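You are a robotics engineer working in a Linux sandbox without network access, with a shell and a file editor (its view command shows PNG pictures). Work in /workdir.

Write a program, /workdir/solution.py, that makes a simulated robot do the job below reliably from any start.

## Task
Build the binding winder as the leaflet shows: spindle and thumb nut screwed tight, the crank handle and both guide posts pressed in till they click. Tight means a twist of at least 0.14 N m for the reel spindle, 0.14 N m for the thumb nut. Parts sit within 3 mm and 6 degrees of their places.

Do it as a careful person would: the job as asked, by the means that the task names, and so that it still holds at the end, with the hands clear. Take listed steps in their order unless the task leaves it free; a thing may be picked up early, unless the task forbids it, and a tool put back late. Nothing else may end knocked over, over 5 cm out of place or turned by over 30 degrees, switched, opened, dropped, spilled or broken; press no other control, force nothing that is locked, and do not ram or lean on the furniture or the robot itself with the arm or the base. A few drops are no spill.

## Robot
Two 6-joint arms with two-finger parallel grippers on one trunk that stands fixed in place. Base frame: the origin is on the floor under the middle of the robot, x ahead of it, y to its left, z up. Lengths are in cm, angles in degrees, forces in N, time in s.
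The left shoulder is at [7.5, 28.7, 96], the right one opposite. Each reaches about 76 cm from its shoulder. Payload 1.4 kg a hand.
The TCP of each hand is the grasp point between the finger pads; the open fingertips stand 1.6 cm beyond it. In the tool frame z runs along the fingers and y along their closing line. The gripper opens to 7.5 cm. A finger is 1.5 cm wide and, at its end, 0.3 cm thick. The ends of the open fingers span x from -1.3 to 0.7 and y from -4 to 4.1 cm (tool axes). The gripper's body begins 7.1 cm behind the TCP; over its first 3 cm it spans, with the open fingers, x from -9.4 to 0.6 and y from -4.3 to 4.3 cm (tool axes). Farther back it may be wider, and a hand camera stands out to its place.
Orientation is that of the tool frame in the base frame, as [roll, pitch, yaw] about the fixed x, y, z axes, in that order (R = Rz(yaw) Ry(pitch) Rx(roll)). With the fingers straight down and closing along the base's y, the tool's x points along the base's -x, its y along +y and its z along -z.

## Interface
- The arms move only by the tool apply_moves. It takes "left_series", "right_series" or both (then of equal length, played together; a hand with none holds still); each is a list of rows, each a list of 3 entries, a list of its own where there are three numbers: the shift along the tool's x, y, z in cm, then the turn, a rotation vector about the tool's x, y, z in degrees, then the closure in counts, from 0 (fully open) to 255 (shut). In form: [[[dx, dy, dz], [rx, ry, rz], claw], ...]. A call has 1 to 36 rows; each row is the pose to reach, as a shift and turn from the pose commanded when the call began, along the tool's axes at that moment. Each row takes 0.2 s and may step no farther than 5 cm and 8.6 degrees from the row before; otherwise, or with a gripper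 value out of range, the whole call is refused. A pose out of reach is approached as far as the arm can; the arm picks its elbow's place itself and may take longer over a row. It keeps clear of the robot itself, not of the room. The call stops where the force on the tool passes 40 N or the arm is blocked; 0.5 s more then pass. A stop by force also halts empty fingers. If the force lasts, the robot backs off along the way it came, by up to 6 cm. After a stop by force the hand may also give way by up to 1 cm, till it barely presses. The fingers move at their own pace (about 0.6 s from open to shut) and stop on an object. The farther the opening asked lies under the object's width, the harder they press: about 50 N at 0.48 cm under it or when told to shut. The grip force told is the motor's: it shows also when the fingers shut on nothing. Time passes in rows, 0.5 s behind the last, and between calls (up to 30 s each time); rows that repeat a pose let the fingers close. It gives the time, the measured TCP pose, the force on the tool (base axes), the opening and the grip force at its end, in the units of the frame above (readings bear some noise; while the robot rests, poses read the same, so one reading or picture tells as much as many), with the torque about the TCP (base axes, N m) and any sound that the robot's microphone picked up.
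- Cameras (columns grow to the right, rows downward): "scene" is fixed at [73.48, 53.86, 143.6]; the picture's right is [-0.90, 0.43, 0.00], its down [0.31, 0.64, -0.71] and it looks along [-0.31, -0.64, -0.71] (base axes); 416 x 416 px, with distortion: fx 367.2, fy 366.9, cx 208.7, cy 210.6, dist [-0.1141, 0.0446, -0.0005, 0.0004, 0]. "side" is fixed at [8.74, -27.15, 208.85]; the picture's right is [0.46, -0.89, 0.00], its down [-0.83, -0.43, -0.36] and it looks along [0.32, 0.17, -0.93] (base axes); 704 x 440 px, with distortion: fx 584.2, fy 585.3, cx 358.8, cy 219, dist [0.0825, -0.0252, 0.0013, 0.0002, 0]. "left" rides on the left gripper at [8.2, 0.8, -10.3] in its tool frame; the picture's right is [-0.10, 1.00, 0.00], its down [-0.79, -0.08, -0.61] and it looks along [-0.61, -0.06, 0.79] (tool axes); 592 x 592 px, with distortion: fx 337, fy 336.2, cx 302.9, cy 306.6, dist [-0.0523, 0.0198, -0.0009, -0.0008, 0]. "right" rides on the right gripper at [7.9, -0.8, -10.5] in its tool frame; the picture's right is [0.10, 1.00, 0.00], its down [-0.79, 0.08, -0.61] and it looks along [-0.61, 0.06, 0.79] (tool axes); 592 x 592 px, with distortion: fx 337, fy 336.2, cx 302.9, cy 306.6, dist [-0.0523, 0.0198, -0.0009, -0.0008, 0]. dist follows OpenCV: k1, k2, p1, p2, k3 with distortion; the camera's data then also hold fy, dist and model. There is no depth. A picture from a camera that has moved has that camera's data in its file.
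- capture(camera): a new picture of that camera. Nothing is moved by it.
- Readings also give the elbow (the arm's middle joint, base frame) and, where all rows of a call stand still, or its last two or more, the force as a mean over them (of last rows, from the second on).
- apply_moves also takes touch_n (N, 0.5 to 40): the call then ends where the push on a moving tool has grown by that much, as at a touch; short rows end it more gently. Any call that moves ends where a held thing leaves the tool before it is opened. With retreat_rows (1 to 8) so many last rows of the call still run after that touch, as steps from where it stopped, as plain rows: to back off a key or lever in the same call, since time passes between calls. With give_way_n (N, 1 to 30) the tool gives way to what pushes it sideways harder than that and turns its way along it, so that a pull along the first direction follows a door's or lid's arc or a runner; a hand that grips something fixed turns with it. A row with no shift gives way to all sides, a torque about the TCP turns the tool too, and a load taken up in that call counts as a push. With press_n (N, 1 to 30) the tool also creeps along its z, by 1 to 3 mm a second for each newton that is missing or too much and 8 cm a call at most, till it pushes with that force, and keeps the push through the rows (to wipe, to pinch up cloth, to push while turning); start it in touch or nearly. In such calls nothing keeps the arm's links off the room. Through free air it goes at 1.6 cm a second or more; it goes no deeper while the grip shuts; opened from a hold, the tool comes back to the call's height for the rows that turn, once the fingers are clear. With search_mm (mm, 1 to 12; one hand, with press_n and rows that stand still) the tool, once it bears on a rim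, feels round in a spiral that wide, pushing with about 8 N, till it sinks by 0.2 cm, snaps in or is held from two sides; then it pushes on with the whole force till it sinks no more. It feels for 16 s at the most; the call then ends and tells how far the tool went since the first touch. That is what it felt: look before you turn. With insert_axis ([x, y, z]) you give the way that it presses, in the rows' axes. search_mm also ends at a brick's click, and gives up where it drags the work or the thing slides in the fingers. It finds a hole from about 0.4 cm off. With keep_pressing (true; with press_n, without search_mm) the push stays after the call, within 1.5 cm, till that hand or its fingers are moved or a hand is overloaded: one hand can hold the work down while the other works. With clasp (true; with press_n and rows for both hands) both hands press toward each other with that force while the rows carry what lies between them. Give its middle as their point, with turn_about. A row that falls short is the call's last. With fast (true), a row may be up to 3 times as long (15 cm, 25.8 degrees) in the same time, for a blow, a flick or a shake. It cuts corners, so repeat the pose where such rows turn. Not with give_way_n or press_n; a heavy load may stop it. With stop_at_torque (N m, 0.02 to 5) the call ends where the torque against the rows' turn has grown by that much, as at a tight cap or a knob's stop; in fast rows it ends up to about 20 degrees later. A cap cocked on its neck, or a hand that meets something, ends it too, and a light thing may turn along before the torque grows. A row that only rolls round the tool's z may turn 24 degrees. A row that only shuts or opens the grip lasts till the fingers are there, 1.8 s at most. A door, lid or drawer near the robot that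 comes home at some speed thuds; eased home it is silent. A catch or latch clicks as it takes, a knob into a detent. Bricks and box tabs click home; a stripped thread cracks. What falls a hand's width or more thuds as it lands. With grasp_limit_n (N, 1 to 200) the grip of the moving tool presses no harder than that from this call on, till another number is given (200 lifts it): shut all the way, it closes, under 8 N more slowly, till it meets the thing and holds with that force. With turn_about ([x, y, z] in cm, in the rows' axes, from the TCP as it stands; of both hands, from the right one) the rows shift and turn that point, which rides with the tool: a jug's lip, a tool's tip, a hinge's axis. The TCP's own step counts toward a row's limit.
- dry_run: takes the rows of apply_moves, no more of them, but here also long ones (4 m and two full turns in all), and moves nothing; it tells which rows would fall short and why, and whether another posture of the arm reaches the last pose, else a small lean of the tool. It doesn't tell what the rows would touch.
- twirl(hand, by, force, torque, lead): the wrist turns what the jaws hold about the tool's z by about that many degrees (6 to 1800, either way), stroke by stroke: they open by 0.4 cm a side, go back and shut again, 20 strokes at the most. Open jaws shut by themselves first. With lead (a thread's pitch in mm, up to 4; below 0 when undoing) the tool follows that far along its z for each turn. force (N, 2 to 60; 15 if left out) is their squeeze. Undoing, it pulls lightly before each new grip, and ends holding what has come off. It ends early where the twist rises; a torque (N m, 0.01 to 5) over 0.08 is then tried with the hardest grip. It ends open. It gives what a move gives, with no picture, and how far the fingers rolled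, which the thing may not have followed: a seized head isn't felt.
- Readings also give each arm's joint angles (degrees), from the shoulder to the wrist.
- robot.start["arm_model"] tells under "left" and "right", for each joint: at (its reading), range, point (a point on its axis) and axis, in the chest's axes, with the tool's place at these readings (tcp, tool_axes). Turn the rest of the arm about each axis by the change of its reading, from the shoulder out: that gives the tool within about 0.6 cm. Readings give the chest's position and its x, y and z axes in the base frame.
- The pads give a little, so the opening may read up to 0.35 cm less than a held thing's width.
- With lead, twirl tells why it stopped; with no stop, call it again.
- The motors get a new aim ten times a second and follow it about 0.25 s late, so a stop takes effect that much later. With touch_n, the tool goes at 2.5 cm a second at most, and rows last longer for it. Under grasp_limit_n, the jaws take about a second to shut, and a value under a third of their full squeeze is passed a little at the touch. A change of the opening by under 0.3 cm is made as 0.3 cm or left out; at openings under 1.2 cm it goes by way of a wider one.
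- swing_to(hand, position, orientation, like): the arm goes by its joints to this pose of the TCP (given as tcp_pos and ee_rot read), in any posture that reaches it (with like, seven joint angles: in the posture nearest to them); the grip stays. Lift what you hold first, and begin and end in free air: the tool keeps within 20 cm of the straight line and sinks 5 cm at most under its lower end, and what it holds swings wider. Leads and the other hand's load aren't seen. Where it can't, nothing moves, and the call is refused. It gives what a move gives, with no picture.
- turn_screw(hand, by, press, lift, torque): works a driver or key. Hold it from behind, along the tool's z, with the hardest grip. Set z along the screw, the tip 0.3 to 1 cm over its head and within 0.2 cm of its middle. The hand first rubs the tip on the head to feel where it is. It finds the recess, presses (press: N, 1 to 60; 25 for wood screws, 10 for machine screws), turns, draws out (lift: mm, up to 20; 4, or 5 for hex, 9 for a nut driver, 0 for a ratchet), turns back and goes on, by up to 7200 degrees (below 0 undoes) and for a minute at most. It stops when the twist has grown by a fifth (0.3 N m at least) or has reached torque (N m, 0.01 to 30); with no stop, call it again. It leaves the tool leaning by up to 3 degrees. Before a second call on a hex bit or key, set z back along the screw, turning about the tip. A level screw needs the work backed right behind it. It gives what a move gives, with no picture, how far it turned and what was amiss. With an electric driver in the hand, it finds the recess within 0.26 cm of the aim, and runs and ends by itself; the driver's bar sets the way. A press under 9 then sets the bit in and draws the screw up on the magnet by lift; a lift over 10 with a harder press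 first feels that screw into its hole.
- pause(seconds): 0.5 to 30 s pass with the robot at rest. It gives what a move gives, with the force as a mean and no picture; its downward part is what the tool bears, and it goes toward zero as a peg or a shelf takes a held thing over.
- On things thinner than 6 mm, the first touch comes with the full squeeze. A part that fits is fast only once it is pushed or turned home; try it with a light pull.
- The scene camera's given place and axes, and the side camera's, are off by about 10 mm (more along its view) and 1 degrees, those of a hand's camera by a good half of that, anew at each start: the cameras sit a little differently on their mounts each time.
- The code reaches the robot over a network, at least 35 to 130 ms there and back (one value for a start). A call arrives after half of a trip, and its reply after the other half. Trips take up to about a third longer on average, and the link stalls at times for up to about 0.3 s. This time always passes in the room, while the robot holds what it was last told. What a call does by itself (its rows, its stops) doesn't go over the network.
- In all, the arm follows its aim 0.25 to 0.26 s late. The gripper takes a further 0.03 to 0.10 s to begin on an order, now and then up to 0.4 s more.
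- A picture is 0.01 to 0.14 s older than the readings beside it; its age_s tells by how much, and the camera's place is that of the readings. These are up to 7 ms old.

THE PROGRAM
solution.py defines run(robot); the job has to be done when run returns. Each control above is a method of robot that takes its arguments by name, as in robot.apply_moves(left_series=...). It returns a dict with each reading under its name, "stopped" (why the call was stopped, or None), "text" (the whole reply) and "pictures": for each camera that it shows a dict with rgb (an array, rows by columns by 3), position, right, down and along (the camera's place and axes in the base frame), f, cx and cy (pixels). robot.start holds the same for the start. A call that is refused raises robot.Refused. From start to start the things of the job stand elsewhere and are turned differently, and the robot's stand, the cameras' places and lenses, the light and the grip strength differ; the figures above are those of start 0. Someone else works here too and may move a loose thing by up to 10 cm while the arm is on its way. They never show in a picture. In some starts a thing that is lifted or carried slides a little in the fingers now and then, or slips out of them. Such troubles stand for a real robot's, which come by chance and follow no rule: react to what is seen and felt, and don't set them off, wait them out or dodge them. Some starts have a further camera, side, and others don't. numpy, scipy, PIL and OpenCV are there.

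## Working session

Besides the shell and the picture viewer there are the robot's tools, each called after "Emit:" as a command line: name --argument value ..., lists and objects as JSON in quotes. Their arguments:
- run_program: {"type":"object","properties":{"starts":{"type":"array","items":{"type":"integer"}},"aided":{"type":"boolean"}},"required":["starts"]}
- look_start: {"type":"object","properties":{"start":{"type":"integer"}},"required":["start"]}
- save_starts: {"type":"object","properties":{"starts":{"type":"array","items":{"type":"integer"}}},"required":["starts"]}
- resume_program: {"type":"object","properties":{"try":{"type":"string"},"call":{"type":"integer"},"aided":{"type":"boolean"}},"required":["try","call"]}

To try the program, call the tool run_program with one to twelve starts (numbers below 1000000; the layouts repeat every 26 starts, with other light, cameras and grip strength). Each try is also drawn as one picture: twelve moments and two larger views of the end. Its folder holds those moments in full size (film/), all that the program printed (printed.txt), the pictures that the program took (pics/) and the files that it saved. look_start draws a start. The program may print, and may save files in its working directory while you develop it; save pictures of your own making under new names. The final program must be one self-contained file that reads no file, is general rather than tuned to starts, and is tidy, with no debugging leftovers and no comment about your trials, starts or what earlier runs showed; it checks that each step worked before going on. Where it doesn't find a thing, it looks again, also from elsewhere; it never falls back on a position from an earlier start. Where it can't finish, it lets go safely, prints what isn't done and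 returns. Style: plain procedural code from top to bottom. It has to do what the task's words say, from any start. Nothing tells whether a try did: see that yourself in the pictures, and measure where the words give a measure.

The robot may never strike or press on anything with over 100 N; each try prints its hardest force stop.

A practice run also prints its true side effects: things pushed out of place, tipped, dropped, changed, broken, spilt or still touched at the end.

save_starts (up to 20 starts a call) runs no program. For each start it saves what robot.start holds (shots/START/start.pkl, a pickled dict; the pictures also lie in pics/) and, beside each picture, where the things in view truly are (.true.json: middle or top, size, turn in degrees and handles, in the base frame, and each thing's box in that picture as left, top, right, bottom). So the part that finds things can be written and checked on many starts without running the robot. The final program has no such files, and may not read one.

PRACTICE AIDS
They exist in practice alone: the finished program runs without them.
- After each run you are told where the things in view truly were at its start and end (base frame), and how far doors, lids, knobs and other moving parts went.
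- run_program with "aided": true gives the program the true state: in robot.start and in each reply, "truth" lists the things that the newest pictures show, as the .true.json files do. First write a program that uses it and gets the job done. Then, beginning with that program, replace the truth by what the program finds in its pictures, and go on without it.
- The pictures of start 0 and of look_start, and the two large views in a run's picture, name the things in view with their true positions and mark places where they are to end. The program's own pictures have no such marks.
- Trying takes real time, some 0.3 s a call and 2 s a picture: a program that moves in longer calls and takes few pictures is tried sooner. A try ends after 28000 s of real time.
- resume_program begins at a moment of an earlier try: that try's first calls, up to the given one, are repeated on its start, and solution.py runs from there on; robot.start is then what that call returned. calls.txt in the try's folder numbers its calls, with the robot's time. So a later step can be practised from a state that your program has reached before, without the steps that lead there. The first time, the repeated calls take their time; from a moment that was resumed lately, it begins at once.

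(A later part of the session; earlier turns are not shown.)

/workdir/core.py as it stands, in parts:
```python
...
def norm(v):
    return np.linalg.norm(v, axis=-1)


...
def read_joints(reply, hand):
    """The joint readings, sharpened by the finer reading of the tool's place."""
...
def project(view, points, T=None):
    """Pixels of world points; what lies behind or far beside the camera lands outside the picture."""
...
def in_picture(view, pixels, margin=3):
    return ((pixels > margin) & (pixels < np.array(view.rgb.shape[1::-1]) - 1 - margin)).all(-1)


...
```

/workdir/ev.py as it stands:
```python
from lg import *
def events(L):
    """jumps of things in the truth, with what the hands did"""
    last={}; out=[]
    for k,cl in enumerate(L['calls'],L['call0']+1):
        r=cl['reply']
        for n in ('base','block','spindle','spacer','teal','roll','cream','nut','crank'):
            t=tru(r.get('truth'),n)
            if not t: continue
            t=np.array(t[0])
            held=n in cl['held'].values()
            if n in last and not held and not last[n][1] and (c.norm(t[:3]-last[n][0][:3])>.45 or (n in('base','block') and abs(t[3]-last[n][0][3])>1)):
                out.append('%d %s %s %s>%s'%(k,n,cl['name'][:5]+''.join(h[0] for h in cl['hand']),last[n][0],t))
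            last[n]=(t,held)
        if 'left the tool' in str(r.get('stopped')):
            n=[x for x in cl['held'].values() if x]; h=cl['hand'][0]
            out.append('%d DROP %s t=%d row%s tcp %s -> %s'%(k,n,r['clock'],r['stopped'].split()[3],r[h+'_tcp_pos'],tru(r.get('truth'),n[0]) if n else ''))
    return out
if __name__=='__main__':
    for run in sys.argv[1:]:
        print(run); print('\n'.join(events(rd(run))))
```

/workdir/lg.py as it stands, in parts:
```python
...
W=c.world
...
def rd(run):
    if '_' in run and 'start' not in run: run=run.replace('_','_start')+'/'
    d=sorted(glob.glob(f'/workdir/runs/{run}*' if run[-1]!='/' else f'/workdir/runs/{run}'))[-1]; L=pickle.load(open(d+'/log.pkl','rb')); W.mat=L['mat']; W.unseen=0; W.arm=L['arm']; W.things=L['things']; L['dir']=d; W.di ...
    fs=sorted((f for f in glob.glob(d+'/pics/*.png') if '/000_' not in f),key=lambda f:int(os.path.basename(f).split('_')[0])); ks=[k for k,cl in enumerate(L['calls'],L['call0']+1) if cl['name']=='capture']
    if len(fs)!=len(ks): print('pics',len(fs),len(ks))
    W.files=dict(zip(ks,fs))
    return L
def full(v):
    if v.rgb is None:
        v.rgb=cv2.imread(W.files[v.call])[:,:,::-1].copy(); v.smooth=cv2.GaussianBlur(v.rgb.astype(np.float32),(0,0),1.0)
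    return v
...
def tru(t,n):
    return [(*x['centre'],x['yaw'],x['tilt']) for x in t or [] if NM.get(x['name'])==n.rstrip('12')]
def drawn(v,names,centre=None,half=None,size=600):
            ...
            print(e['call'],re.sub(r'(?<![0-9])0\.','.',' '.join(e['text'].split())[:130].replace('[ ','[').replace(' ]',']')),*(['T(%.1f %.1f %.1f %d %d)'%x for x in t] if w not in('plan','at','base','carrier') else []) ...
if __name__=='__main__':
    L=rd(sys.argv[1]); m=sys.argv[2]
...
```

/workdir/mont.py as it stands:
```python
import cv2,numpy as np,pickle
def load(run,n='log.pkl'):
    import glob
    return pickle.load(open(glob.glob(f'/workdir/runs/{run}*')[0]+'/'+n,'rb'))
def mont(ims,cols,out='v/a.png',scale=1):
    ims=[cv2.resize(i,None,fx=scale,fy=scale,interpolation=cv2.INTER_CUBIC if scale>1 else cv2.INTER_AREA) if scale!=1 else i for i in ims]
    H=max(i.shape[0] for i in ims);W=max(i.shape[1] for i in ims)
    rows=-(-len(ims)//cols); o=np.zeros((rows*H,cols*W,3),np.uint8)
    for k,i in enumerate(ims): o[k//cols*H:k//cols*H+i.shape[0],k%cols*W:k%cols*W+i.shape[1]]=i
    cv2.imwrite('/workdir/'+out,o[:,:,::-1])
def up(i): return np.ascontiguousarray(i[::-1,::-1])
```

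Emit:
run_program --starts '[0,1,5,9,15,17]' --aided true

```text
start 0: the program ran to its end; ended at 1163 s after 448 calls; force stops 0; side effects: none; picture: runs/026_start0/film.png
truly, at the start (base frame, cm): spacer ring middle [41.7, 9.8, 74.7], turned 157.0 degrees; teal reel flange middle [59.2, 19.8, 75.1], turned 157.0 degrees; pink binding roll middle [38.8, -3.5, 77.2], turned -11.0 degrees; cream reel flange middle [56.2, -33.5, 75.5], turned -90.0 degrees; reel spindle middle [68.9, -13.8, 75.5], turned 94.0 degrees; thumb nut middle [48.7, -21.5, 75.0], turned -66.0 degrees; crank handle middle [58.6, -24.5, 75.1], turned -58.0 degrees; guide post middle [43.2, -22.3, 80.3], turned -90.0 degrees; guide post middle [43.2, -26.5, 80.3], turned -90.0 degrees; post block middle [43.2, -26.5, 75.2], turned -90.0 degrees; blue class mat middle [53.2, -3.0, 74.1], turned -90.0 degrees; winder base middle [56.7, -3.0, 76.3], turned -90.0 degrees
truly, at the end (base frame, cm): spacer ring middle [41.7, 9.8, 74.7], turned 157.0 degrees; teal reel flange middle [59.2, 19.8, 75.1], turned 157.0 degrees; pink binding roll middle [38.8, -3.5, 77.2], turned -11.0 degrees; cream reel flange middle [56.2, -33.5, 75.5], turned -90.0 degrees; reel spindle middle [65.4, 1.1, 77.0], turned 116.0 degrees; thumb nut middle [48.7, -21.5, 75.0], turned -66.0 degrees; crank handle middle [58.6, -24.5, 75.1], turned -58.0 degrees; guide post middle [43.2, -22.3, 80.3], turned -90.0 degrees; guide post middle [43.2, -26.5, 80.3], turned -90.0 degrees; post block middle [43.2, -26.5, 75.2], turned -90.0 degrees
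106 spindle the spindle does not sit in its place
220 spindle the spindle is not to be found
331 spindle the spindle is not to be found
442 spindle the spindle is not to be found
Not done: spindle, spacer, teal, roll, cream, nut, crank, post1, post2 (the spindle is not to be found)

start 1: the program ran to its end; ended at 2222 s after 790 calls; force stops 0; side effects: none; picture: runs/026_start1/film.png
truly, at the start (base frame, cm): spacer ring middle [34.4, 23.0, 74.7], turned 103.0 degrees; teal reel flange middle [58.9, 27.2, 75.1], turned -105.0 degrees; pink binding roll middle [34.3, 13.1, 77.2], turned -12.0 degrees; cream reel flange middle [47.9, -29.4, 75.5], turned -174.0 degrees; reel spindle middle [65.9, 1.6, 75.3], turned 22.0 degrees; thumb nut middle [55.9, -14.6, 75.0], turned -11.0 degrees; crank handle middle [30.9, -32.1, 75.1], turned -88.0 degrees; guide post middle [38.2, -17.3, 80.3], turned -90.0 degrees; guide post middle [38.2, -21.5, 80.3], turned -90.0 degrees; blue class mat middle [48.2, 2.0, 74.1], turned -90.0 degrees; winder base middle [51.7, 2.0, 76.3], turned -90.0 degrees; post block middle [38.2, -21.5, 75.2], turned -90.0 degrees
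truly, at the end (base frame, cm): teal reel flange middle [51.7, -2.6, 80.7], turned -136.0 degrees; pink binding roll middle [51.7, -2.6, 83.2], turned -31.0 degrees; cream reel flange middle [51.7, -2.6, 86.5], turned -94.0 degrees; reel spindle middle [51.7, -2.6, 83.1], turned 138.0 degrees; thumb nut middle [51.7, -2.6, 88.6], turned -17.0 degrees; crank handle middle [30.9, -32.1, 75.1], turned -88.0 degrees; guide post middle [38.2, -17.3, 80.3], turned -90.0 degrees; guide post middle [38.2, -21.5, 80.3], turned -90.0 degrees; post block middle [38.2, -21.5, 75.2], turned -90.0 degrees; winder base middle [51.7, 1.9, 76.3], turned -90.0 degrees; blue class mat middle [48.2, 2.0, 74.1], turned -90.0 degrees; leaflet middle [78.8, -1.3, 87.3], turned -93.0 degrees
173 spindle the spindle is not to be found
314 spindle the spindle is not to be found
(name)
    ~~~~~~^^^^^^
  File "solution.py", line 1857, in do_step
    locate(name)
    ~~~~~~^^^^^^
  File "solution.py", line 1850, in locate
    find(name)
    ~~~~^^^^^^
  File "solution.py", line 1271, in find
    if views and confirm(name, views):
                 ~~~~~~~^^^^^^^^^^^^^
  File "solution.py", line 1258, in confirm
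    starts = [T] + [turned(T, middle_of(name, T), 180 * UP)] * (name == "crank" and tilt(T) > 30)
                   ~~~~~~~~~~~~~~~~~~~~~~~~~~~~~~~~~~~~~~~~~~^~~~~~~~~~~~~~~~~~~~~~~~~~~~~~~~~~~~
TypeError: can't multiply sequence by non-int of type 'numpy.bool'

start 5: the program ran to its end; ended at 1462 s after 465 calls; force stops 0; side effects: none; picture: runs/026_start5/film.png
truly, at the start (base frame, cm): spacer ring middle [29.3, 3.8, 74.7], turned 177.0 degrees; teal reel flange middle [52.9, 28.3, 75.1], turned -131.0 degrees; pink binding roll middle [32.2, 24.0, 77.2], turned -44.0 degrees; cream reel flange middle [44.0, -33.6, 75.5], turned 162.0 degrees; reel spindle middle [56.9, -26.0, 75.5], turned -58.0 degrees; thumb nut middle [25.0, -19.1, 75.0], turned -108.0 degrees; crank handle middle [58.2, -19.5, 75.1], turned -49.0 degrees; guide post middle [33.2, -22.3, 80.3], turned -90.0 degrees; guide post middle [33.2, -26.5, 80.3], turned -90.0 degrees; post block middle [33.2, -26.5, 75.2], turned -90.0 degrees; blue class mat middle [43.2, -3.0, 74.1], turned -90.0 degrees; winder base middle [46.7, -3.0, 76.3], turned -90.0 degrees
truly, at the end (base frame, cm): spacer ring middle [46.5, -7.6, 79.5], turned 143.0 degrees; teal reel flange middle [46.5, -7.6, 80.7], turned -176.0 degrees; pink binding roll middle [46.5, -7.5, 83.2], turned -77.0 degrees; cream reel flange middle [46.5, -7.6, 86.5], turned -93.0 degrees; reel spindle middle [46.5, -7.6, 83.1], turned -109.0 degrees; thumb nut middle [46.5, -7.6, 88.6], turned -58.0 degrees; crank handle middle [58.2, -19.5, 75.2], turned -49.0 degrees; guide post middle [33.2, -22.3, 80.3], turned -90.0 degrees; guide post middle [33.2, -26.5, 80.3], turned -90.0 degrees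; leaflet middle [74.4, -7.3, 87.3], turned -92.0 degrees; winder base middle [46.6, -3.1, 76.3], turned -91.0 degrees; blue class mat middle [43.2, -3.0, 74.1], turned -90.0 degrees; post block middle [33.2, -26.5, 75.2], turned -90.0 degrees
(name)
    ~~~~~~^^^^^^
  File "solution.py", line 1857, in do_step
    locate(name)
    ~~~~~~^^^^^^
  File "solution.py", line 1850, in locate
    find(name)
    ~~~~^^^^^^
  File "solution.py", line 1271, in find
    if views and confirm(name, views):
                 ~~~~~~~^^^^^^^^^^^^^
  File "solution.py", line 1258, in confirm
    starts = [T] + [turned(T, middle_of(name, T), 180 * UP)] * (name == "crank" and tilt(T) > 30)
                   ~~~~~~~~~~~~~~~~~~~~~~~~~~~~~~~~~~~~~~~~~~^~~~~~~~~~~~~~~~~~~~~~~~~~~~~~~~~~~~
TypeError: can't multiply sequence by non-int of type 'numpy.bool'

start 9: the program ran to its end; ended at 2091 s after 736 calls; force stops 0; side effects: none; picture: runs/026_start9/film.png
truly, at the start (base frame, cm): spacer ring middle [49.2, 17.5, 74.7], turned -103.0 degrees; teal reel flange middle [72.8, 35.2, 75.1], turned -74.0 degrees; pink binding roll middle [49.2, 33.0, 77.2], turned 117.0 degrees; cream reel flange middle [67.1, -22.1, 75.5], turned -156.0 degrees; reel spindle middle [49.2, 10.4, 75.5], turned 166.0 degrees; thumb nut middle [47.1, -12.7, 75.0], turned -160.0 degrees; crank handle middle [47.1, -20.7, 75.2], turned 21.0 degrees; guide post middle [53.2, -12.3, 80.3], turned -90.0 degrees; guide post middle [53.2, -16.5, 80.3], turned -90.0 degrees; blue class mat middle [63.2, 7.0, 74.1], turned -90.0 degrees; post block middle [53.2, -16.5, 75.2], turned -90.0 degrees; winder base middle [66.7, 7.0, 76.3], turned -90.0 degrees
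truly, at the end (base frame, cm): spacer ring middle [66.0, 2.6, 79.5], turned -111.0 degrees; teal reel flange middle [66.0, 2.7, 80.7], turned -106.0 degrees; pink binding roll middle [66.0, 2.6, 83.2], turned 87.0 degrees; cream reel flange middle [66.0, 2.6, 86.5], turned -102.0 degrees; reel spindle middle [66.0, 2.6, 83.1], turned -130.0 degrees; thumb nut middle [66.0, 2.6, 88.6], turned -140.0 degrees; crank handle middle [47.1, -20.7, 75.2], turned 21.0 degrees; guide post middle [53.2, -12.3, 80.3], turned -90.0 degrees; guide post middle [53.2, -16.5, 80.3], turned -90.0 degrees; post block middle [53.2, -16.5, 75.2], turned -90.0 degrees; winder base middle [66.2, 7.1, 76.3], turned -92.0 degrees; blue class mat middle [63.2, 7.1, 74.1], turned -90.0 degrees
281 spacer the spacer does not go on
346 spacer the spacer does not go on
(name)
    ~~~~~~^^^^^^
  File "solution.py", line 1857, in do_step
    locate(name)
    ~~~~~~^^^^^^
  File "solution.py", line 1850, in locate
    find(name)
    ~~~~^^^^^^
  File "solution.py", line 1271, in find
    if views and confirm(name, views):
                 ~~~~~~~^^^^^^^^^^^^^
  File "solution.py", line 1258, in confirm
    starts = [T] + [turned(T, middle_of(name, T), 180 * UP)] * (name == "crank" and tilt(T) > 30)
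                   ~~~~~~~~~~~~~~~~~~~~~~~~~~~~~~~~~~~~~~~~~~^~~~~~~~~~~~~~~~~~~~~~~~~~~~~~~~~~~~
TypeError: can't multiply sequence by non-int of type 'numpy.bool'

start 15: the program ran to its end; ended at 1424 s after 520 calls; force stops 0; side effects: none; picture: runs/026_start15/film.png
truly, at the start (base frame, cm): spacer ring middle [38.2, 22.3, 74.7], turned -141.0 degrees; teal reel flange middle [62.2, 37.8, 75.1], turned -175.0 degrees; pink binding roll middle [63.7, 20.0, 77.2], turned 94.0 degrees; cream reel flange middle [51.6, -26.1, 75.5], turned -8.0 degrees; reel spindle middle [29.9, -13.9, 75.1], turned -176.0 degrees; thumb nut middle [40.8, 3.0, 75.0], turned 131.0 degrees; crank handle middle [62.3, -11.1, 75.1], turned -25.0 degrees; guide post middle [38.2, -12.3, 80.3], turned -90.0 degrees; guide post middle [38.2, -16.5, 80.3], turned -90.0 degrees; post block middle [38.2, -16.5, 75.2], turned -90.0 degrees; blue class mat middle [48.2, 7.0, 74.1], turned -90.0 degrees; winder base middle [51.7, 7.0, 76.3], turned -90.0 degrees
truly, at the end (base frame, cm): spacer ring middle [38.2, 22.3, 74.7], turned -141.0 degrees; teal reel flange middle [62.2, 37.8, 75.1], turned -175.0 degrees; pink binding roll middle [57.2, 27.4, 77.2], turned 92.0 degrees; cream reel flange middle [51.6, -26.1, 75.5], turned -8.0 degrees; reel spindle middle [29.9, -13.9, 75.1], turned -176.0 degrees; thumb nut middle [40.8, 3.0, 75.0], turned 131.0 degrees; crank handle middle [62.3, -11.1, 75.1], turned -25.0 degrees; guide post middle [38.2, -12.3, 80.3], turned -90.0 degrees; guide post middle [38.2, -16.5, 80.3], turned -90.0 degrees; post block middle [38.2, -16.5, 75.2], turned -90.0 degrees
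170 spindle the spindle is not to be found
300 spindle the spindle is not to be found
407 spindle the spindle is not to be found
514 spindle the spindle is not to be found
Not done: spindle, spacer, teal, roll, cream, nut, crank, post1, post2 (the spindle is not to be found)

start 17: the program ran to its end; ended at 1569 s after 570 calls; force stops 0; side effects: none; picture: runs/026_start17/film.png
truly, at the start (base frame, cm): spacer ring middle [26.9, 11.7, 74.7], turned 108.0 degrees; teal reel flange middle [29.6, 31.4, 75.1], turned -154.0 degrees; pink binding roll middle [27.7, 3.5, 77.2], turned -92.0 degrees; cream reel flange middle [46.2, -23.5, 75.5], turned -90.0 degrees; reel spindle middle [30.5, -27.1, 75.5], turned 64.0 degrees; thumb nut middle [56.6, -23.7, 75.0], turned -25.0 degrees; crank handle middle [33.6, -8.7, 75.8], turned 71.0 degrees; guide post middle [33.2, -12.3, 80.3], turned -90.0 degrees; guide post middle [33.2, -16.5, 80.3], turned -90.0 degrees; post block middle [33.2, -16.5, 75.2], turned -90.0 degrees; blue class mat middle [43.2, 7.0, 74.1], turned -90.0 degrees; winder base middle [46.7, 7.0, 76.3], turned -90.0 degrees
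truly, at the end (base frame, cm): spacer ring middle [26.9, 11.7, 74.7], turned 108.0 degrees; teal reel flange middle [29.6, 31.4, 75.1], turned -154.0 degrees; pink binding roll middle [27.7, 3.5, 77.2], turned -92.0 degrees; cream reel flange middle [46.2, -23.5, 75.5], turned -90.0 degrees; reel spindle middle [30.5, -27.1, 75.5], turned 64.0 degrees; thumb nut middle [56.6, -23.7, 75.0], turned -25.0 degrees; crank handle middle [33.6, -8.7, 75.8], turned 71.0 degrees; guide post middle [33.2, -12.3, 80.3], turned -90.0 degrees; guide post middle [33.2, -16.5, 80.3], turned -90.0 degrees; post block middle [33.2, -16.5, 75.2], turned -90.0 degrees
174 spindle the spindle is not to be found
305 spindle the spindle is not to be found
436 spindle the spindle is not to be found
567 spindle the spindle is not to be found
Not done: spindle, spacer, teal, roll, cream, nut, crank, post1, post2 (the spindle is not to be found)
```

```bash
cd /workdir; python3 lg.py 026_0 t 40 115 base,carrier | cut -c1-140; python3 ev.py 026_0 026_1 026_15 026_17 026_9 026_5; for s in 1 15 17; do python3 lg.py 026_$s t 0 180 +find_in,confirm | grep -E 'spindle|crank' | cut -c1-140; done
```

```text
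44 survey
44 find_in base .86
44 find_in block .76
44 find_in teal .78
44 find_in cream .77
44 find_in roll .98
44 find_in spacer .96
44 find_in nut .85
44 find_in spindle .60
44 find_in crank .69
46 confirm spindle .58 [.63 -.44 .47 -.01 .07 -.03] T(68.9 -13.8 75.5 94 98)
46 plan spindle right 145.00 4.00 2.80 False 11.19
48 approach spindle .39 True [.15 -.1 .05 .04 .01 -.04] T(68.9 -13.8 75.5 94 98)
50 at spindle 1 [-.16 . -.03 -.08 .04 -.01]
53 sight spindle .85 .85 [-.14 -1.2 -.1 .01 -.08 .25] 1.08 T(68.4 -13.8 77.9 119 97)
55 sight spindle .84 .84 [.03 -.57 .02 .02 . .] 1.08 T(44.9 25.4 78.7 123 98)
56 down spindle .30 [-.05 .12 .07 .08 -.13 .] T(45.6 24.8 75.6 121 98)
60 confirm spindle .64 [-.65 .38 .83 .09 -.44 .01] T(45.8 24.8 75.5 114 98)
60 plan spindle left 75.00 4.00 2.80 True 1.24
63 approach spindle .57 True [-.01 -. -.11 .11 . .] T(45.8 24.8 75.5 114 98)
76 at spindle -1 [-.27 .19 8.51 -.47 2.75 -.06]
79 sight spindle .41 .44 [.12 -2.25 -.4 .15 -.13 .47] 1.10 T(44.7 27.5 78.6 32 97)
82 sight spindle .53 .53 [.03 2.27 -.1 .09 -.06 .01] 1.10 T(59.1 -3.3 85.6 153 2)
86 sight spindle .47 .56 [.01 -1.51 -.05 .23 .04 -.24] 1.10 T(58.3 -3.2 83.6 153 1)
98 home spindle -1 [3.67 1.78 .61] T(58.8 -4.4 84.8 152 1)
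99 rim spindle 1.35 .10 [3.69 1.03 .57] [-2.9 2.6 .6] T(59.1 -4.7 84.1 151 0)
106 inspect spindle .37 [. -2.77 .24] T(65.4 1.1 77.0 116 113)
106 TROUBLE spindle the spindle does not sit in its place T(65.4 1.1 77.0 116 113)
114 confirm base .85 [.03 .01 -.03 -. -.01 .01] T(56.7 -3.0 76.3 -90 0)
026_0
66 spindle applyl [ 45.8  24.8  75.5 110.   97. ]>[45.1 24.8 75.5 10.  97. ]
77 spindle applyl [45.  24.9 75.5 11.  97. ]>[44.4 25.  75.5 27.  97. ]
102 spindle applyl [ 58.9  -4.6  83.1 151.    0. ]>[ 65.4   1.1  77.  116.  113. ]
026_1

026_15
299 roll applyl [63.7 20.  77.2 94.   0. ]>[57.2 27.4 77.2 92.   0. ]
026_17

026_9
220 spindle applyl [  66.6    2.7   83.1 -117.     0. ]>[  66.     2.6   83.1 -120.     0. ]
026_5

44 find_in spindle .30
44 find_in crank .72
87 find_in spindle .30
130 find_in spindle .30
173 find_in spindle .30
44 find_in spindle .30
44 find_in crank .82
86 find_in spindle .30
128 find_in spindle .30
170 find_in spindle .30
45 find_in spindle .30
45 find_in crank .58
88 find_in spindle .30
131 find_in spindle .30
174 find_in spindle .30
```

```bash
cd /workdir; cat > sh.py <<'E'
# show the nearest views of a truth thing:  sh.py run call name half [n] ...
from lg import *
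def nearest(L,call,name,half,n=3,size=330,draw=True):
    es=[e for e in L['log'] if e['call']<=call and e['views']]
    t=[tru(cl['reply'].get('truth'),name) for cl in L['calls'][:call-L['call0']]]; t=np.array([x for x in t if x][-1][0][:3])
    e0=[e for e in L['log'] if e['call']<=call][-1]; W.arm=e0['arm']; W.things=dict(e0['things'])
    vs=[full(v) for e in es[-6:] for v in e['views']]
    vs=[v for v in {v.call:v for v in vs}.values() if c.in_picture(v,c.project(v,t),40)]
    vs=sorted(vs,key=lambda v:c.norm(v.T[:3,3]-t))[:n]
    out=[]
    for v in vs:
        o=drawn(v,[name] if draw and name in W.things else [],t,half,size); cv2.putText(o,f"{os.path.basename(L['dir'].rstrip('/'))[4:]} {v.call}",(4,14),0,.5,(255,255,0),1); out.append(o)
    return out
if __name__=='__main__':
    a=sys.argv[2:]; ims=[]
    while a: ims+=nearest(rd(a[0]),int(a[1]),a[2],float(a[3]),int(sys.argv[1])); a=a[4:]
    mont(ims,4)
E
python3 sh.py 2 026_1 46 spindle 8 026_15 46 spindle 8 026_17 46 spindle 8 026_17 46 crank 5
```

```text
(no output)
```

View /workdir/v/a.png

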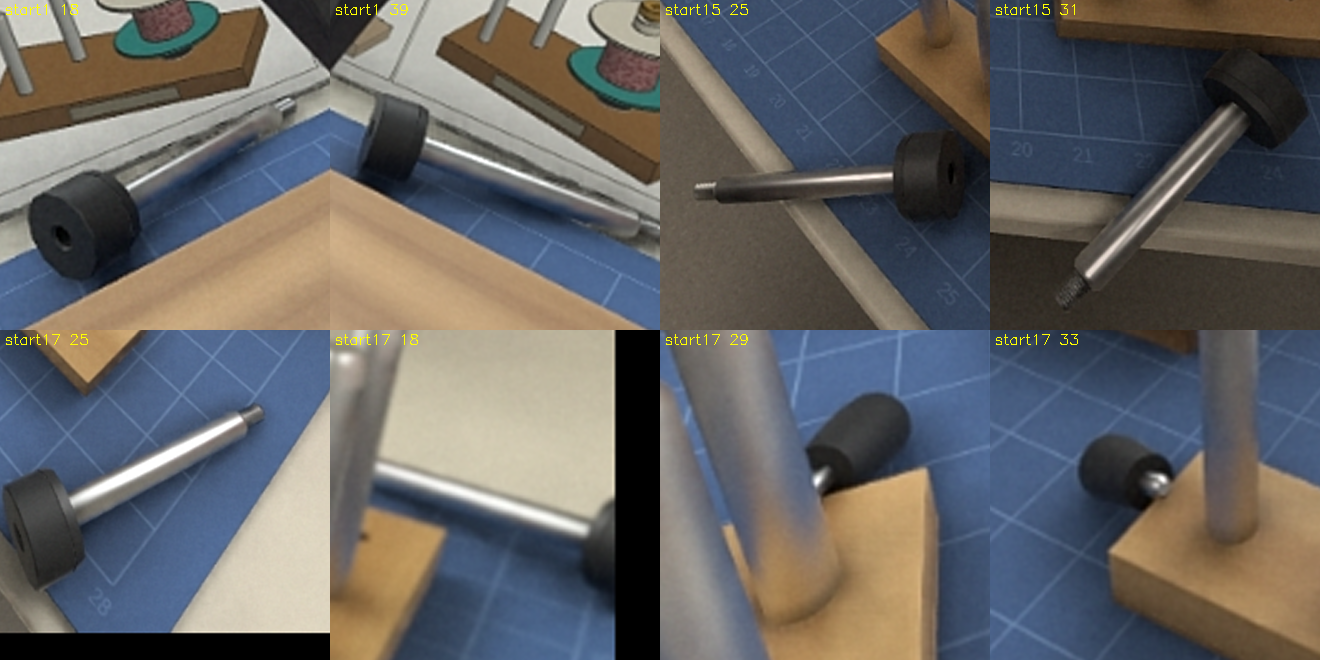

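```bash
cd /workdir; cat > jq.py <<'E'
from lg import *
L=rd(sys.argv[1]); h=sys.argv[2]
for k,cl in enumerate(L['calls'],L['call0']+1):
    r=cl['reply']
    if int(sys.argv[3])<=k<=int(sys.argv[4]) and (h in cl['hand'] or cl['kw'].get('hand')==h):
        nxt=L['calls'][k-L['call0']]['aim'][h] if k-L['call0']<len(L['calls']) else None
        q=c.read_joints(r,h)
        print(k,cl['name'][:3],np.round(q,1),np.round(nxt-q,1),np.round(r[h+'_force']).astype(int),r[h+'_finger_gap'],(r.get('stopped') or '')[:60],*[str(r[x])[:70] for x in r if x not in('clock','stopped','truth') and not x.startswith(('left','right','chest'))])
E
python3 jq.py 026_0 left 60 70; python3 jq.py 026_0 left 76 90
```

```text
62 app [  9.   54.4  70.7  71.9 -21.1 -55.9] [-5.   3.5 -3.4  1.3 -0.7  0.5] [-6 -2  1] 2.78 
64 app [  8.9  59.4  71.5  65.6 -20.8 -55.4] [-5.9  3.7 -3.4  0.2  0.8  1.8] [-5  0  3] 2.78 
65 app [  9.3  59.2  72.5  64.4 -22.2 -55.7] [-6.4  3.3 -1.2 -0.1  1.3  0.6] [4 3 4] 2.78 
66 app [  8.7  59.2  74.8  62.9 -21.6 -57.3] [-5.7  3.  -2.3  0.6  0.9  0.7] [0 0 1] 2.78 
67 app [  8.9  59.   74.9  62.4 -21.5 -57.6] [-5.9  0.6 -1.9 -0.2  0.8  0.5] [ 5  1 -2] 2.78 
68 app [  8.7  59.   75.   62.  -21.5 -58. ] [-5.7  0.4 -1.8 -0.1  0.   0.6] [ 5  1 -3] 2.78 
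69 app [  8.7  59.   75.   62.  -21.5 -57.9] [-5.8  0.3 -1.8  0.5 -0.1  1.3] [ 4  1 -3] 2.78 
70 app [  8.4  59.   75.   62.1 -21.5 -57.9] [-5.6  0.3 -1.9  0.6 -0.1  1.3] [ 2  1 -2] 2.78 
76 app [  8.1  58.1  76.7  61.3 -21.5 -58.5] [-5.8  2.7 -3.   0.6 -0.   1.5] [-3  0  1] 2.78 
77 app [  8.1  58.1  76.7  61.2 -21.7 -58.5] [-5.7  2.7 -3.   0.7  0.2  1.5] [-3  0  1] 1.1 
78 app [ 11.8  53.7  76.9  64.5 -21.7 -58.7] [-5.3 -0.1 -2.6  1.9 -0.3  1. ] [ 2  0 -3] 1.1 
80 app [-29.7  45.4  93.5 -29.2  -6.7   2.7] [-4.8  1.4  0.5 -3.4 -1.2  0.5] [-1  0  1] 1.1 
81 app [-29.6  47.5  93.5 -29.1  -6.7   2.7] [-4.8  1.7  0.3 -3.4 -1.3  0.3] [-1  0  2] 1.1 
83 app [-29.9  49.2  97.2 -36.2  -7.1   2.2] [-5.5  1.8  0.7 -4.1 -1.7 -0.1] [ 1 -1  2] 1.1 
87 app [-30.4  49.7  94.9 -36.6  -6.7   2.1] [-5.6  1.8 -1.4 -2.8 -0.7  0.4] [-4  3  1] 1.1 
88 app [-30.2  49.6  94.7 -35.   -6.9   2.2] [-5.6  0.6 -0.7 -2.2 -1.7  0.3] [-3  3 -1] 1.1 
89 app [-30.4  49.6  94.8 -35.1  -6.7   2.1] [-5.7 -1.5 -0.7 -2.6 -0.5  0.5] [ 1  1 -4] 1.1 
90 app [-30.5  49.6  94.8 -35.   -6.3   2.1] [-5.7  0.1 -0.6 -2.9 -0.7  0.4] [-1  2 -1] 1.1 
```

```bash
cd /workdir; python3 jq.py 026_0 left 18 62; sed -n 58,64p runs/026_start0/calls.txt | cut -c1-400; python3 - <<'E'
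from lg import *
L=rd('026_0')
for k in (60,61,62): print(k,L['calls'][k-1]['name'],L['calls'][k-1]['hand'],L['calls'][k-1]['aim'],{a:b for a,b in L['calls'][k-1]['reply'].items() if a!='truth' and not a.startswith('chest')})
E
```

```text
19 app [-26.2  28.   88.7  66.9  -0.8  63.7] [ 0.1  1.3  0.5 -0.4  0.   0.5] [-1  1  3] 7.5 
21 app [-35.2  44.9  53.5  70.9  12.9 -43.3] [-0.4  1.1 -0.5  0.3  0.7 -0.7] [-6  6 -3] 7.5 
23 app [ 42.1  -7.9 100.1  72.1  -0.1   0.1] [ 0.2 -1.1  0.9  0.6 -0.5  0.6] [3 1 2] 7.5 
59 app [  2.5  -1.2 107.1  59.1  -6.   15.3] [-5.1  1.7  1.5 -2.8 -1.2  2.4] [-1  1  2] 7.5 
62 app [  9.   54.4  70.7  71.9 -21.1 -55.9] [-5.   3.5 -3.4  1.3 -0.7  0.5] [-6 -2  1] 2.78 
58 168.9 s apply_moves
59 172.9 s apply_moves
60 173.0 s capture
61 180.9 s apply_moves
62 187.4 s apply_moves
63 187.4 s capture
64 191.0 s apply_moves
60 capture [] {'left': array([ -2.62,   0.5 , 108.66,  56.3 ,  -7.22,  17.71]), 'right': array([54.19, 64.95, 48.18, 13.8 ,  1.89, -3.29])} {'stopped': None, 'taken': ''}
61 apply_moves ['right'] {'left': array([ -2.62,   0.5 , 108.66,  56.3 ,  -7.22,  17.71]), 'right': array([54.19, 64.95, 48.18, 13.8 ,  1.89, -3.29])} {'stopped': None, 'clock': 180.9, 'left_tcp_pos': [34.8, 30.65, 97.01], 'left_ee_rot': [-178.2, 16.0, 166.2], 'left_force': [-0.4, 0.3, 1.9], 'left_ft_torque': [0.03, 0.08, 0.06], 'left_finger_gap': 7.5, 'left_grasp_force': 0.1, 'left_joint angles': [-2.5, -1.1, 0.0, 107.2, 58.9, 83.9, -15.7], 'left_elbow': [7.51, 30.09, 122.38], 'right_tcp_pos': [24.81, -46.92, 102.9], 'right_ee_rot': [-179.8, 15.9, 137.9], 'right_force': [2.3, -0.5, 1.4], 'right_ft_torque': [-0.04, -0.06, 0.06], 'right_finger_gap': 2.78, 'right_grasp_force': 0.2, 'right_joint angles': [-41.8, -8.2, 0.0, 100.3, 72.0, 90.3, 0.3], 'right_elbow': [4.69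, -28.8, 122.09], "right joints allow a turn about the tool's z of": [120.0, -120.0]}
62 apply_moves ['left'] {'left': array([ -2.62,   0.5 , 108.66,  56.3 ,  -7.22,  17.71]), 'right': array([-42.38,  -8.92, 100.73,  72.66,  -0.46,   0.62])} {'stopped': None, 'clock': 187.4, 'left_tcp_pos': [45.28, 26.72, 82.24], 'left_ee_rot': [176.9, -26.7, -111.2], 'left_force': [-5.8, -2.3, 0.9], 'left_ft_torque': [0.05, -0.07, -0.08], 'left_finger_gap': 2.78, 'left_grasp_force': 0.1, 'left_joint angles': [-9.0, 54.4, 0.0, 70.7, 71.9, 68.9, 55.9], 'left_elbow': [29.21, 33.7, 111.4], 'right_tcp_pos': [24.75, -46.94, 102.9], 'right_ee_rot': [-179.8, 15.9, 137.7], 'right_force': [2.5, -1.0, 1.5], 'right_ft_torque': [0.0, -0.02, 0.04], 'right_finger_gap': 2.78, 'right_grasp_force': 0.0, 'right_joint angles': [-42.0, -8.2, 0.0, 100.3, 72.0, 90.3, 0.3], 'right_elbow': [4.69, -28.8, 122.09], "left joints allow a turn about the tool's z of": [180.0, -60.0]}
```

```bash
cd /workdir; for s in 1 5 9; do echo == $s; python3 lg.py 026_$s t 0 2000 +strokes,firm,inspect,DONE,socket,plan,TROUBLE,STOP,NOSEAT,down | cut -c1-100 | grep -v 'inspect spindle .[0-9]* \[. -2'; done
```

```text
== 1
173 TROUBLE spindle the spindle is not to be found
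314 TROUBLE spindle the spindle is not to be found T(65.9 1.6 75.3 22 99)
325 plan spindle left 150.00 1.15 5.20 False 12.31
336 down spindle .30 [.34 .46 .17 -.16 .06 -.03] T(42.0 -12.2 75.5 57 98)
340 plan spindle right 75.00 6.50 2.80 True 1.53
369 inspect spindle .81 [.01 .84 .12] T(51.7 -2.5 83.8 135 0)
369 strokes spindle right 40.00 1.20 140.00 -2625.00 T(51.7 -2.5 83.8 135 0)
482 inspect spindle .77 [.02 .11 .32] T(51.7 -2.6 83.1 142 0)
482 strokes spindle right 55.00 3.60 40.00 -32 T(51.7 -2.6 83.1 142 0)
499 firm spindle -4 .09 .24 .01 T(51.7 -2.6 83.1 139 0)
505 inspect spindle .78 [.01 .12 .26] T(51.7 -2.6 83.1 139 0)
505 DONE spindle T(51.7 -2.6 83.1 139 0)
507 plan spacer right 35.00 .97 5.60 True 1.73
536 inspect spacer .97 [.05 -.03 .31] T(51.7 -2.5 79.5 63 0)
536 DONE spacer T(51.7 -2.5 79.5 63 0)
538 plan teal left 50.00 1.30 4.70 True .32
562 inspect teal .78 [.06 -.01 .13] T(51.7 -2.6 80.7 -135 0)
562 DONE teal T(51.7 -2.6 80.7 -135 0)
564 plan roll right 35.00 3.60 7.20 True .17
588 inspect roll .97 [.08 .03 .12] T(51.8 -2.6 83.2 -32 0)
588 DONE roll T(51.8 -2.6 83.2 -32 0)
590 plan cream right 32.50 2.12 4.40 True .15
618 inspect cream .68 [.05 .02 .19] T(51.7 -2.5 86.5 -136 0)
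618 socket 43.71
618 strokes cream right 30.00 2.80 50.00 43.71 T(51.7 -2.5 86.5 -136 0)
630 inspect cream .74 [.15 .03 .17] T(51.7 -2.6 86.5 -93 0)
630 socket 2.34
630 DONE cream T(51.7 -2.6 86.5 -93 0)
632 plan nut right 37.50 1.12 4.55 True .31
657 inspect nut .90 [.04 .83 .28] T(51.7 -2.6 89.4 -20 0)
657 strokes nut right 55.00 2.95 140.00 -2602.15 T(51.7 -2.6 89.4 -20 0)
765 inspect nut .96 [.06 .09 .34] T(51.7 -2.6 88.6 -14 0)
765 strokes nut right 30.00 2.95 40.00 -32 T(51.7 -2.6 88.6 -14 0)
782 firm nut -4 .11 .24 -.05 T(51.7 -2.6 88.6 -17 0)
788 inspect nut .94 [.05 .09 .33] T(51.7 -2.6 88.6 -17 0)
788 DONE nut T(51.7 -2.6 88.6 -17 0)
== 5
46 plan spindle right 115.00 4.00 2.80 False 8.76
56 down spindle .30 [.03 .08 -.05 -.06 -.13 -.16] T(39.3 13.1 75.7 -57 97)
62 plan spindle left 75.00 6.50 2.80 True 1.19
91 inspect spindle .70 [.03 .84 .21] T(46.6 -7.5 83.8 -117 0)
91 strokes spindle right .00 1.20 190.00 -2628.12 T(46.6 -7.5 83.8 -117 0)
169 inspect spindle .74 [.06 .07 .43] T(46.5 -7.6 83.1 -99 0)
169 strokes spindle right 55.00 3.60 40.00 -32 T(46.5 -7.6 83.1 -99 0)
186 firm spindle -4 .05 .21 .09 T(46.5 -7.5 83.1 -102 0)
188 firm spindle -8 -.01 .29 .10 T(46.5 -7.6 83.1 -106 0)
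194 inspect spindle .74 [.06 .07 .57] T(46.5 -7.6 83.1 -106 0)
194 DONE spindle T(46.5 -7.6 83.1 -106 0)
196 plan spacer right 10.00 .84 5.60 True .90
221 inspect spacer .92 [.06 -.04 .49] T(46.5 -7.6 79.5 146 0)
221 DONE spacer T(46.5 -7.6 79.5 146 0)
223 plan teal left 47.50 1.31 4.70 True .29
250 inspect teal .75 [.04 -. .11] T(46.6 -7.6 80.7 -174 0)
250 DONE teal T(46.6 -7.6 80.7 -174 0)
252 plan roll right 35.00 3.60 7.20 True .20
276 inspect roll .92 [.09 .01 .45] T(46.5 -7.6 83.2 -75 0)
276 DONE roll T(46.5 -7.6 83.2 -75 0)
278 plan cream right 17.50 2.05 4.40 True .05
305 inspect cream .57 [.05 .02 .33] T(46.5 -7.5 86.5 -161 0)
305 socket 70.60
305 strokes cream right 12.50 2.80 80.00 70.60 T(46.5 -7.5 86.5 -161 0)
317 inspect cream .67 [.06 .03 .42] T(46.5 -7.6 86.5 -90 0)
317 socket -.62
317 DONE cream T(46.5 -7.6 86.5 -90 0)
319 plan nut left 35.00 1.12 4.55 True .29
346 inspect nut .83 [.05 .82 .09] T(46.5 -7.6 89.4 -57 0)
346 strokes nut right 5.00 2.95 190.00 -2552.75 T(46.5 -7.6 89.4 -57 0)
439 inspect nut .87 [.02 .07 .38] T(46.5 -7.6 88.6 -56 0)
439 strokes nut right 15.00 2.95 40.00 -32 T(46.5 -7.6 88.6 -56 0)
457 firm nut -4 .05 .29 .01 T(46.5 -7.6 88.6 -58 0)
463 inspect nut .90 [.02 .07 .29] T(46.5 -7.6 88.6 -58 0)
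463 DONE nut T(46.5 -7.6 88.6 -58 0)
== 9
46 plan spindle right 75.00 4.00 2.80 True 3.98
72 inspect spindle .80 [.03 .85 .53] T(66.7 2.5 83.8 -134 0)
72 strokes spindle left 85.00 1.20 90.00 -2636.94 T(66.7 2.5 83.8 -134 0)
204 inspect spindle .75 [.05 .11 .56] T(66.6 2.7 83.1 -118 0)
204 strokes spindle left 60.00 3.60 40.00 -32 T(66.6 2.7 83.1 -118 0)
221 firm spindle -4 .07 .20 1.54 T(66.0 2.6 83.1 -120 0)
227 inspect spindle .77 [.08 .08 .78] T(66.0 2.6 83.1 -120 0)
227 DONE spindle T(66.0 2.6 83.1 -120 0)
229 plan spacer left 52.50 .97 5.60 True 3.42
281 TROUBLE spacer the spacer does not go on T(65.1 3.0 90.2 -104 3)
346 TROUBLE spacer the spacer does not go on T(65.8 2.7 88.2 -103 1)
357 down spacer .30 [-.1 .19 -.01 -.07 -.03 -.07] T(49.2 -4.9 74.8 -120 1)
361 plan spacer left 55.00 .97 5.60 True 4.07
386 inspect spacer .97 [.03 -.05 .73] T(66.0 2.6 79.5 -101 0)
386 DONE spacer T(66.0 2.6 79.5 -101 0)
388 plan teal left 55.00 1.30 4.70 True 3.40
417 inspect teal .85 [.02 . .26] T(66.0 2.6 80.7 -96 0)
417 DONE teal T(66.0 2.6 80.7 -96 0)
419 plan roll left 60.00 3.60 7.20 True .80
444 inspect roll .96 [.06 .01 .19] T(66.1 2.7 83.2 95 0)
444 DONE roll T(66.1 2.7 83.2 95 0)
446 plan cream right 57.50 2.12 4.40 True 2.19
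473 inspect cream .70 [.02 .03 .25] T(66.0 2.6 86.5 -152 0)
473 socket 59.87
473 strokes cream right 62.50 2.80 60.00 59.87 T(66.0 2.6 86.5 -152 0)
485 inspect cream .83 [.09 .04 .19] T(66.0 2.6 86.5 -93 0)
485 socket .06
485 DONE cream T(66.0 2.6 86.5 -93 0)
487 plan nut left 52.50 1.12 4.55 True 3.09
515 inspect nut .77 [.01 .85 .33] T(66.0 2.6 89.4 -129 0)
515 strokes nut left 62.50 2.95 60.00 -2641.05 T(66.0 2.6 89.4 -129 0)
711 inspect nut .90 [.02 .07 .36] T(66.0 2.6 88.6 -136 0)
711 strokes nut right 62.50 2.95 40.00 -32 T(66.0 2.6 88.6 -136 0)
728 firm nut -4 .04 .32 .05 T(66.0 2.6 88.6 -140 0)
734 inspect nut .92 [.03 .1 .13] T(66.0 2.6 88.6 -140 0)
734 DONE nut T(66.0 2.6 88.6 -140 0)
```

```bash
cd /workdir; for s in 1 5 9; do python3 lg.py 026_$s t 0 2000 +stroke | awk '{printf "%s%s ", ($3!=p?"\n"$3":":""), $5; p=$3}'; echo; done; python3 lg.py 026_9 c 204 222 spindle base | cut -c1-150; python3 lg.py 026_9 t 204 300 base,carrier | cut -c1-130
```

```text
spindle:.12 .16 .14 .14 .12 .12 .14 .13 .14 .13 .16 .12 .11 .13 .14 .03 .16 .14 .20 
cream:-.08 
nut:.15 .15 .13 .14 .16 .12 .13 .21 .11 .18 .14 .16 .13 .16 .12 .30 .20 .18 .19 

spindle:.08 .04 .06 .04 .03 .07 .07 .10 .06 .08 .06 .12 .12 .14 
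cream:-.05 
nut:.11 .06 .07 .12 .07 .08 .04 .10 .11 .09 .08 .21 .19 .15 

spindle:.16 .15 .21 .16 .18 .19 .22 .20 .15 .18 .18 .18 .19 .15 .18 .18 .17 .15 .17 .23 .21 .20 .16 .21 .28 .27 .30 .29 .29 .25 
cream:-.11 
nut:.15 .19 .17 .17 .11 .17 .20 .16 .17 .16 .14 .16 .14 .15 .18 .17 .15 .16 .16 .15 .18 .14 .16 .13 .15 .17 .17 .17 .14 .19 .15 .15 .16 .16 .14 .16 .22 .29 .27 .27 .29 .34 .20 .16 .19 
204 captu None None     [(66.6, 2.7, 83.1, -118.0, 0)] [(66.6, 7.2, 76.3, -91.0, 0)]
205 apply r 674.5 [24.89, -47.08, 103.05] 7.49   [(66.6, 2.7, 83.1, -118.0, 0)] [(66.6, 7.2, 76.3, -91.0, 0)]
206 apply l 677.6 [66.5, 2.71, 80.8] 5.21   [(66.6, 2.7, 83.1, -118.0, 0)] [(66.6, 7.2, 76.3, -91.0, 0)]
207 captu None None     [(66.6, 2.7, 83.1, -118.0, 0)] [(66.6, 7.2, 76.3, -91.0, 0)]
208 apply l 680.0 [66.42, 2.65, 77.51] 5.21   [(66.6, 2.7, 83.1, -118.0, 0)] [(66.6, 7.2, 76.3, -91.0, 0)]
209 apply l 681.8 [66.6, 3.02, 77.57] 5.21   [(66.6, 2.7, 83.1, -118.0, 0)] [(66.6, 7.2, 76.3, -91.0, 0)]
210 apply l 683.6 [66.67, 3.12, 77.54] 5.21   [(66.6, 2.7, 83.1, -118.0, 0)] [(66.6, 7.2, 76.3, -91.0, 0)]
211 apply l 685.4 [66.64, 3.11, 77.51] 5.21   [(66.6, 2.7, 83.1, -118.0, 0)] [(66.6, 7.2, 76.3, -91.0, 0)]
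212 apply l 687.3 [66.65, 3.08, 77.39] 5.21   [(66.6, 2.7, 83.1, -118.0, 0)] [(66.6, 7.2, 76.3, -91.0, 0)]
213 apply l 689.1 [66.68, 3.11, 77.34] 5.21   [(66.6, 2.7, 83.1, -118.0, 0)] [(66.6, 7.2, 76.3, -91.0, 0)]
214 apply l 690.9 [66.74, 3.1, 77.09] 5.21   [(66.6, 2.7, 83.1, -118.0, 0)] [(66.6, 7.2, 76.3, -91.0, 0)]
215 apply l 692.6 [66.76, 3.17, 77.08] 5.21   [(66.6, 2.7, 83.1, -118.0, 0)] [(66.6, 7.2, 76.3, -91.0, 0)]
216 apply l 694.5 [66.8, 3.19, 77.09] 5.21   [(66.6, 2.7, 83.1, -118.0, 0)] [(66.6, 7.2, 76.3, -91.0, 0)]
217 apply l 698.3 [66.26, 2.68, 77.5] 5.21   [(66.6, 2.7, 83.1, -118.0, 0)] [(66.6, 7.2, 76.3, -91.0, 0)]
218 apply l 699.9 [66.25, 2.53, 77.52] 3.5   [(66.6, 2.7, 83.1, -117.0, 0)] [(66.6, 7.2, 76.3, -91.0, 0)]
219 captu None None     [(66.6, 2.7, 83.1, -117.0, 0)] [(66.6, 7.2, 76.3, -91.0, 0)]
220 apply l 702.7 [65.6, 2.48, 77.64] 3.5   [(66.0, 2.6, 83.1, -120.0, 0)] [(66.2, 7.1, 76.3, -92.0, 0)]
221 captu None None     [(66.0, 2.6, 83.1, -120.0, 0)] [(66.2, 7.1, 76.3, -92.0, 0)]
222 apply l 704.1 [65.89, 2.15, 79.1] 5.21   [(66.0, 2.6, 83.1, -120.0, 0)] [(66.2, 7.1, 76.3, -92.0, 0)]
204 inspect spindle .75 [.05 .11 .56] T(66.6 2.7 83.1 -118 0)
204 strokes spindle left 60.00 3.60 40.00 -32 T(66.6 2.7 83.1 -118 0)
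207 approach spindle .37 False [-.51 .1 -.01 .05 -.11 .03] T(66.6 2.7 83.1 -118 0)
219 find_in base .30 T(66.6 7.2 76.3 -91 0)
221 firm spindle -4 .07 .20 1.54 T(66.0 2.6 83.1 -120 0)
227 inspect spindle .77 [.08 .08 .78] T(66.0 2.6 83.1 -120 0)
227 DONE spindle T(66.0 2.6 83.1 -120 0)
229 confirm spacer .95 [-. -.01 -. -.05 -.02 .01] T(49.2 17.5 74.7 -103 0)
229 plan spacer left 52.50 .97 5.60 True 3.42
232 approach spacer .99 True [-.04 -.1 . .04 -.02 -.02] T(49.2 17.5 74.7 -103 0)
235 at spacer 2 [-.09 -.01 -.06 .1 -.06 .04]
238 sight spacer .78 .85 [-.03 2.99 .04 -.12 .02 .53] 3.84 T(49.3 17.6 77.3 -103 0)
240 sight spacer .92 .92 [-.2 -.07 .29 -.15 -.01 .16] 3.84 T(65.7 2.9 92.6 -105 4)
244 sight spacer .73 .73 [-.11 -.07 .16 -.05 .04 .04] 3.84 T(65.3 2.8 91.1 -105 4)
246 home spacer 2 [.06 10.66 .45] T(65.3 3.0 90.2 -105 3)
247 rim spacer 10.05 .10 [.23 9.86 .81] [-1.6 .4 3.4] T(65.3 2.7 89.5 -105 4)
248 rim spacer 10.05 .20 [.14 9.84 .56] [4.6 -1.9 -.1] T(65.3 2.8 89.5 -105 3)
249 rim spacer 10.05 .30 [.11 9.9 .46] [3.4 -1.4 -1.] T(65.2 2.8 89.5 -106 3)
250 rim spacer 10.05 None [.09 9.88 .37] [6.1 -3.3 .5] T(65.3 2.9 89.5 -105 3)
254 sight spacer .66 .66 [-.08 -.04 .12 -.04 . .02] 3.84 T(65.0 3.0 90.2 -105 3)
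257 home spacer 3 [.01 10.35 .2] T(65.2 2.9 89.9 -105 3)
258 rim spacer 10.05 .10 [.19 9.82 .81] [.7 .3 3.9] T(65.3 2.8 89.5 -105 4)
259 rim spacer 10.05 .20 [.14 9.85 .65] [4. -1.8 -.4] T(65.3 2.8 89.5 -105 4)
260 rim spacer 10.05 .30 [.11 9.89 .58] [4. -.8 -.3] T(65.3 2.8 89.5 -105 4)
261 rim spacer 10.05 None [.07 9.88 .56] [3.5 -1.5 .3] T(65.3 2.9 89.5 -105 3)
265 sight spacer .67 .67 [-.02 .03 .02 -.03 -.03 .01] 3.84 T(65.0 3.0 90.5 -105 3)
267 home spacer 2 [.07 10.42 .07] T(65.3 3.0 89.9 -104 3)
268 rim spacer 10.05 .10 [.25 9.82 .88] [.5 -1.2 4.3] T(65.4 2.8 89.5 -105 4)
269 rim spacer 10.05 .20 [.1 9.85 .72] [6.4 -2.7 .8] T(65.4 2.9 89.5 -105 4)
270 rim spacer 10.05 .30 [.07 9.89 .55] [2.4 -1.3 .] T(65.3 2.9 89.5 -105 4)
271 rim spacer 10.05 None [.14 9.86 .19] [8.2 -2.8 2.1] T(65.2 2.9 89.5 -105 3)
275 sight spacer .67 .67 [-.06 -.03 .09 -.01 .03 .] 3.84 T(65.1 3.0 90.7 -104 3)
276 home spacer 1 [.08 10.46 .22] T(65.3 2.9 90.1 -104 3)
277 rim spacer 10.05 .10 [.1 9.8 .64] [. .2 3.5] T(65.3 2.9 89.5 -104 4)
278 rim spacer 10.05 .20 [.03 9.85 .54] [3.5 -1.9 1.4] T(65.3 2.9 89.5 -105 4)
279 rim spacer 10.05 .30 [.06 9.88 .54] [5.5 -1.6 -.1] T(65.2 2.9 89.5 -105 4)
280 rim spacer 10.05 None [.03 9.85 .43] [3.8 -.7 .1] T(65.2 2.9 89.5 -105 3)
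281 TROUBLE spacer the spacer does not go on T(65.1 3.0 90.2 -104 3)
288 confirm base .87 [.03 -.02 .12 .03 .01 -.] T(66.2 7.1 76.3 -92 0)
291 sight spacer .91 .91 [-.05 .02 .08 -.01 .01 .01] 3.84 T(65.3 3.1 92.6 -104 4)
295 sight spacer .68 .68 [-.02 -.03 .02 -. -. .] 3.84 T(65.1 2.9 89.9 -104 3)
296 home spacer 1 [.04 10.28 .5] T(65.1 2.9 89.9 -104 3)
297 rim spacer 10.05 .10 [.2 9.76 .62] [.4 .7 3.9] T(65.3 2.8 89.5 -104 4)
298 rim spacer 10.05 .20 [.11 9.83 .37] [7.7 -4. 1.2] T(65.2 2.8 89.5 -105 4)
299 rim spacer 10.05 .30 [.1 9.83 .48] [1.9 . -.2] T(65.2 2.8 89.5 -105 4)
300 rim spacer 10.05 None [.08 9.82 .32] [8.2 -2.8 1.9] T(65.2 2.9 89.5 -104 3)
```

```bash
cd /workdir; python3 lg.py 026_9 p 232,238,240,244 3 6 420
```

```text
(no output)
```

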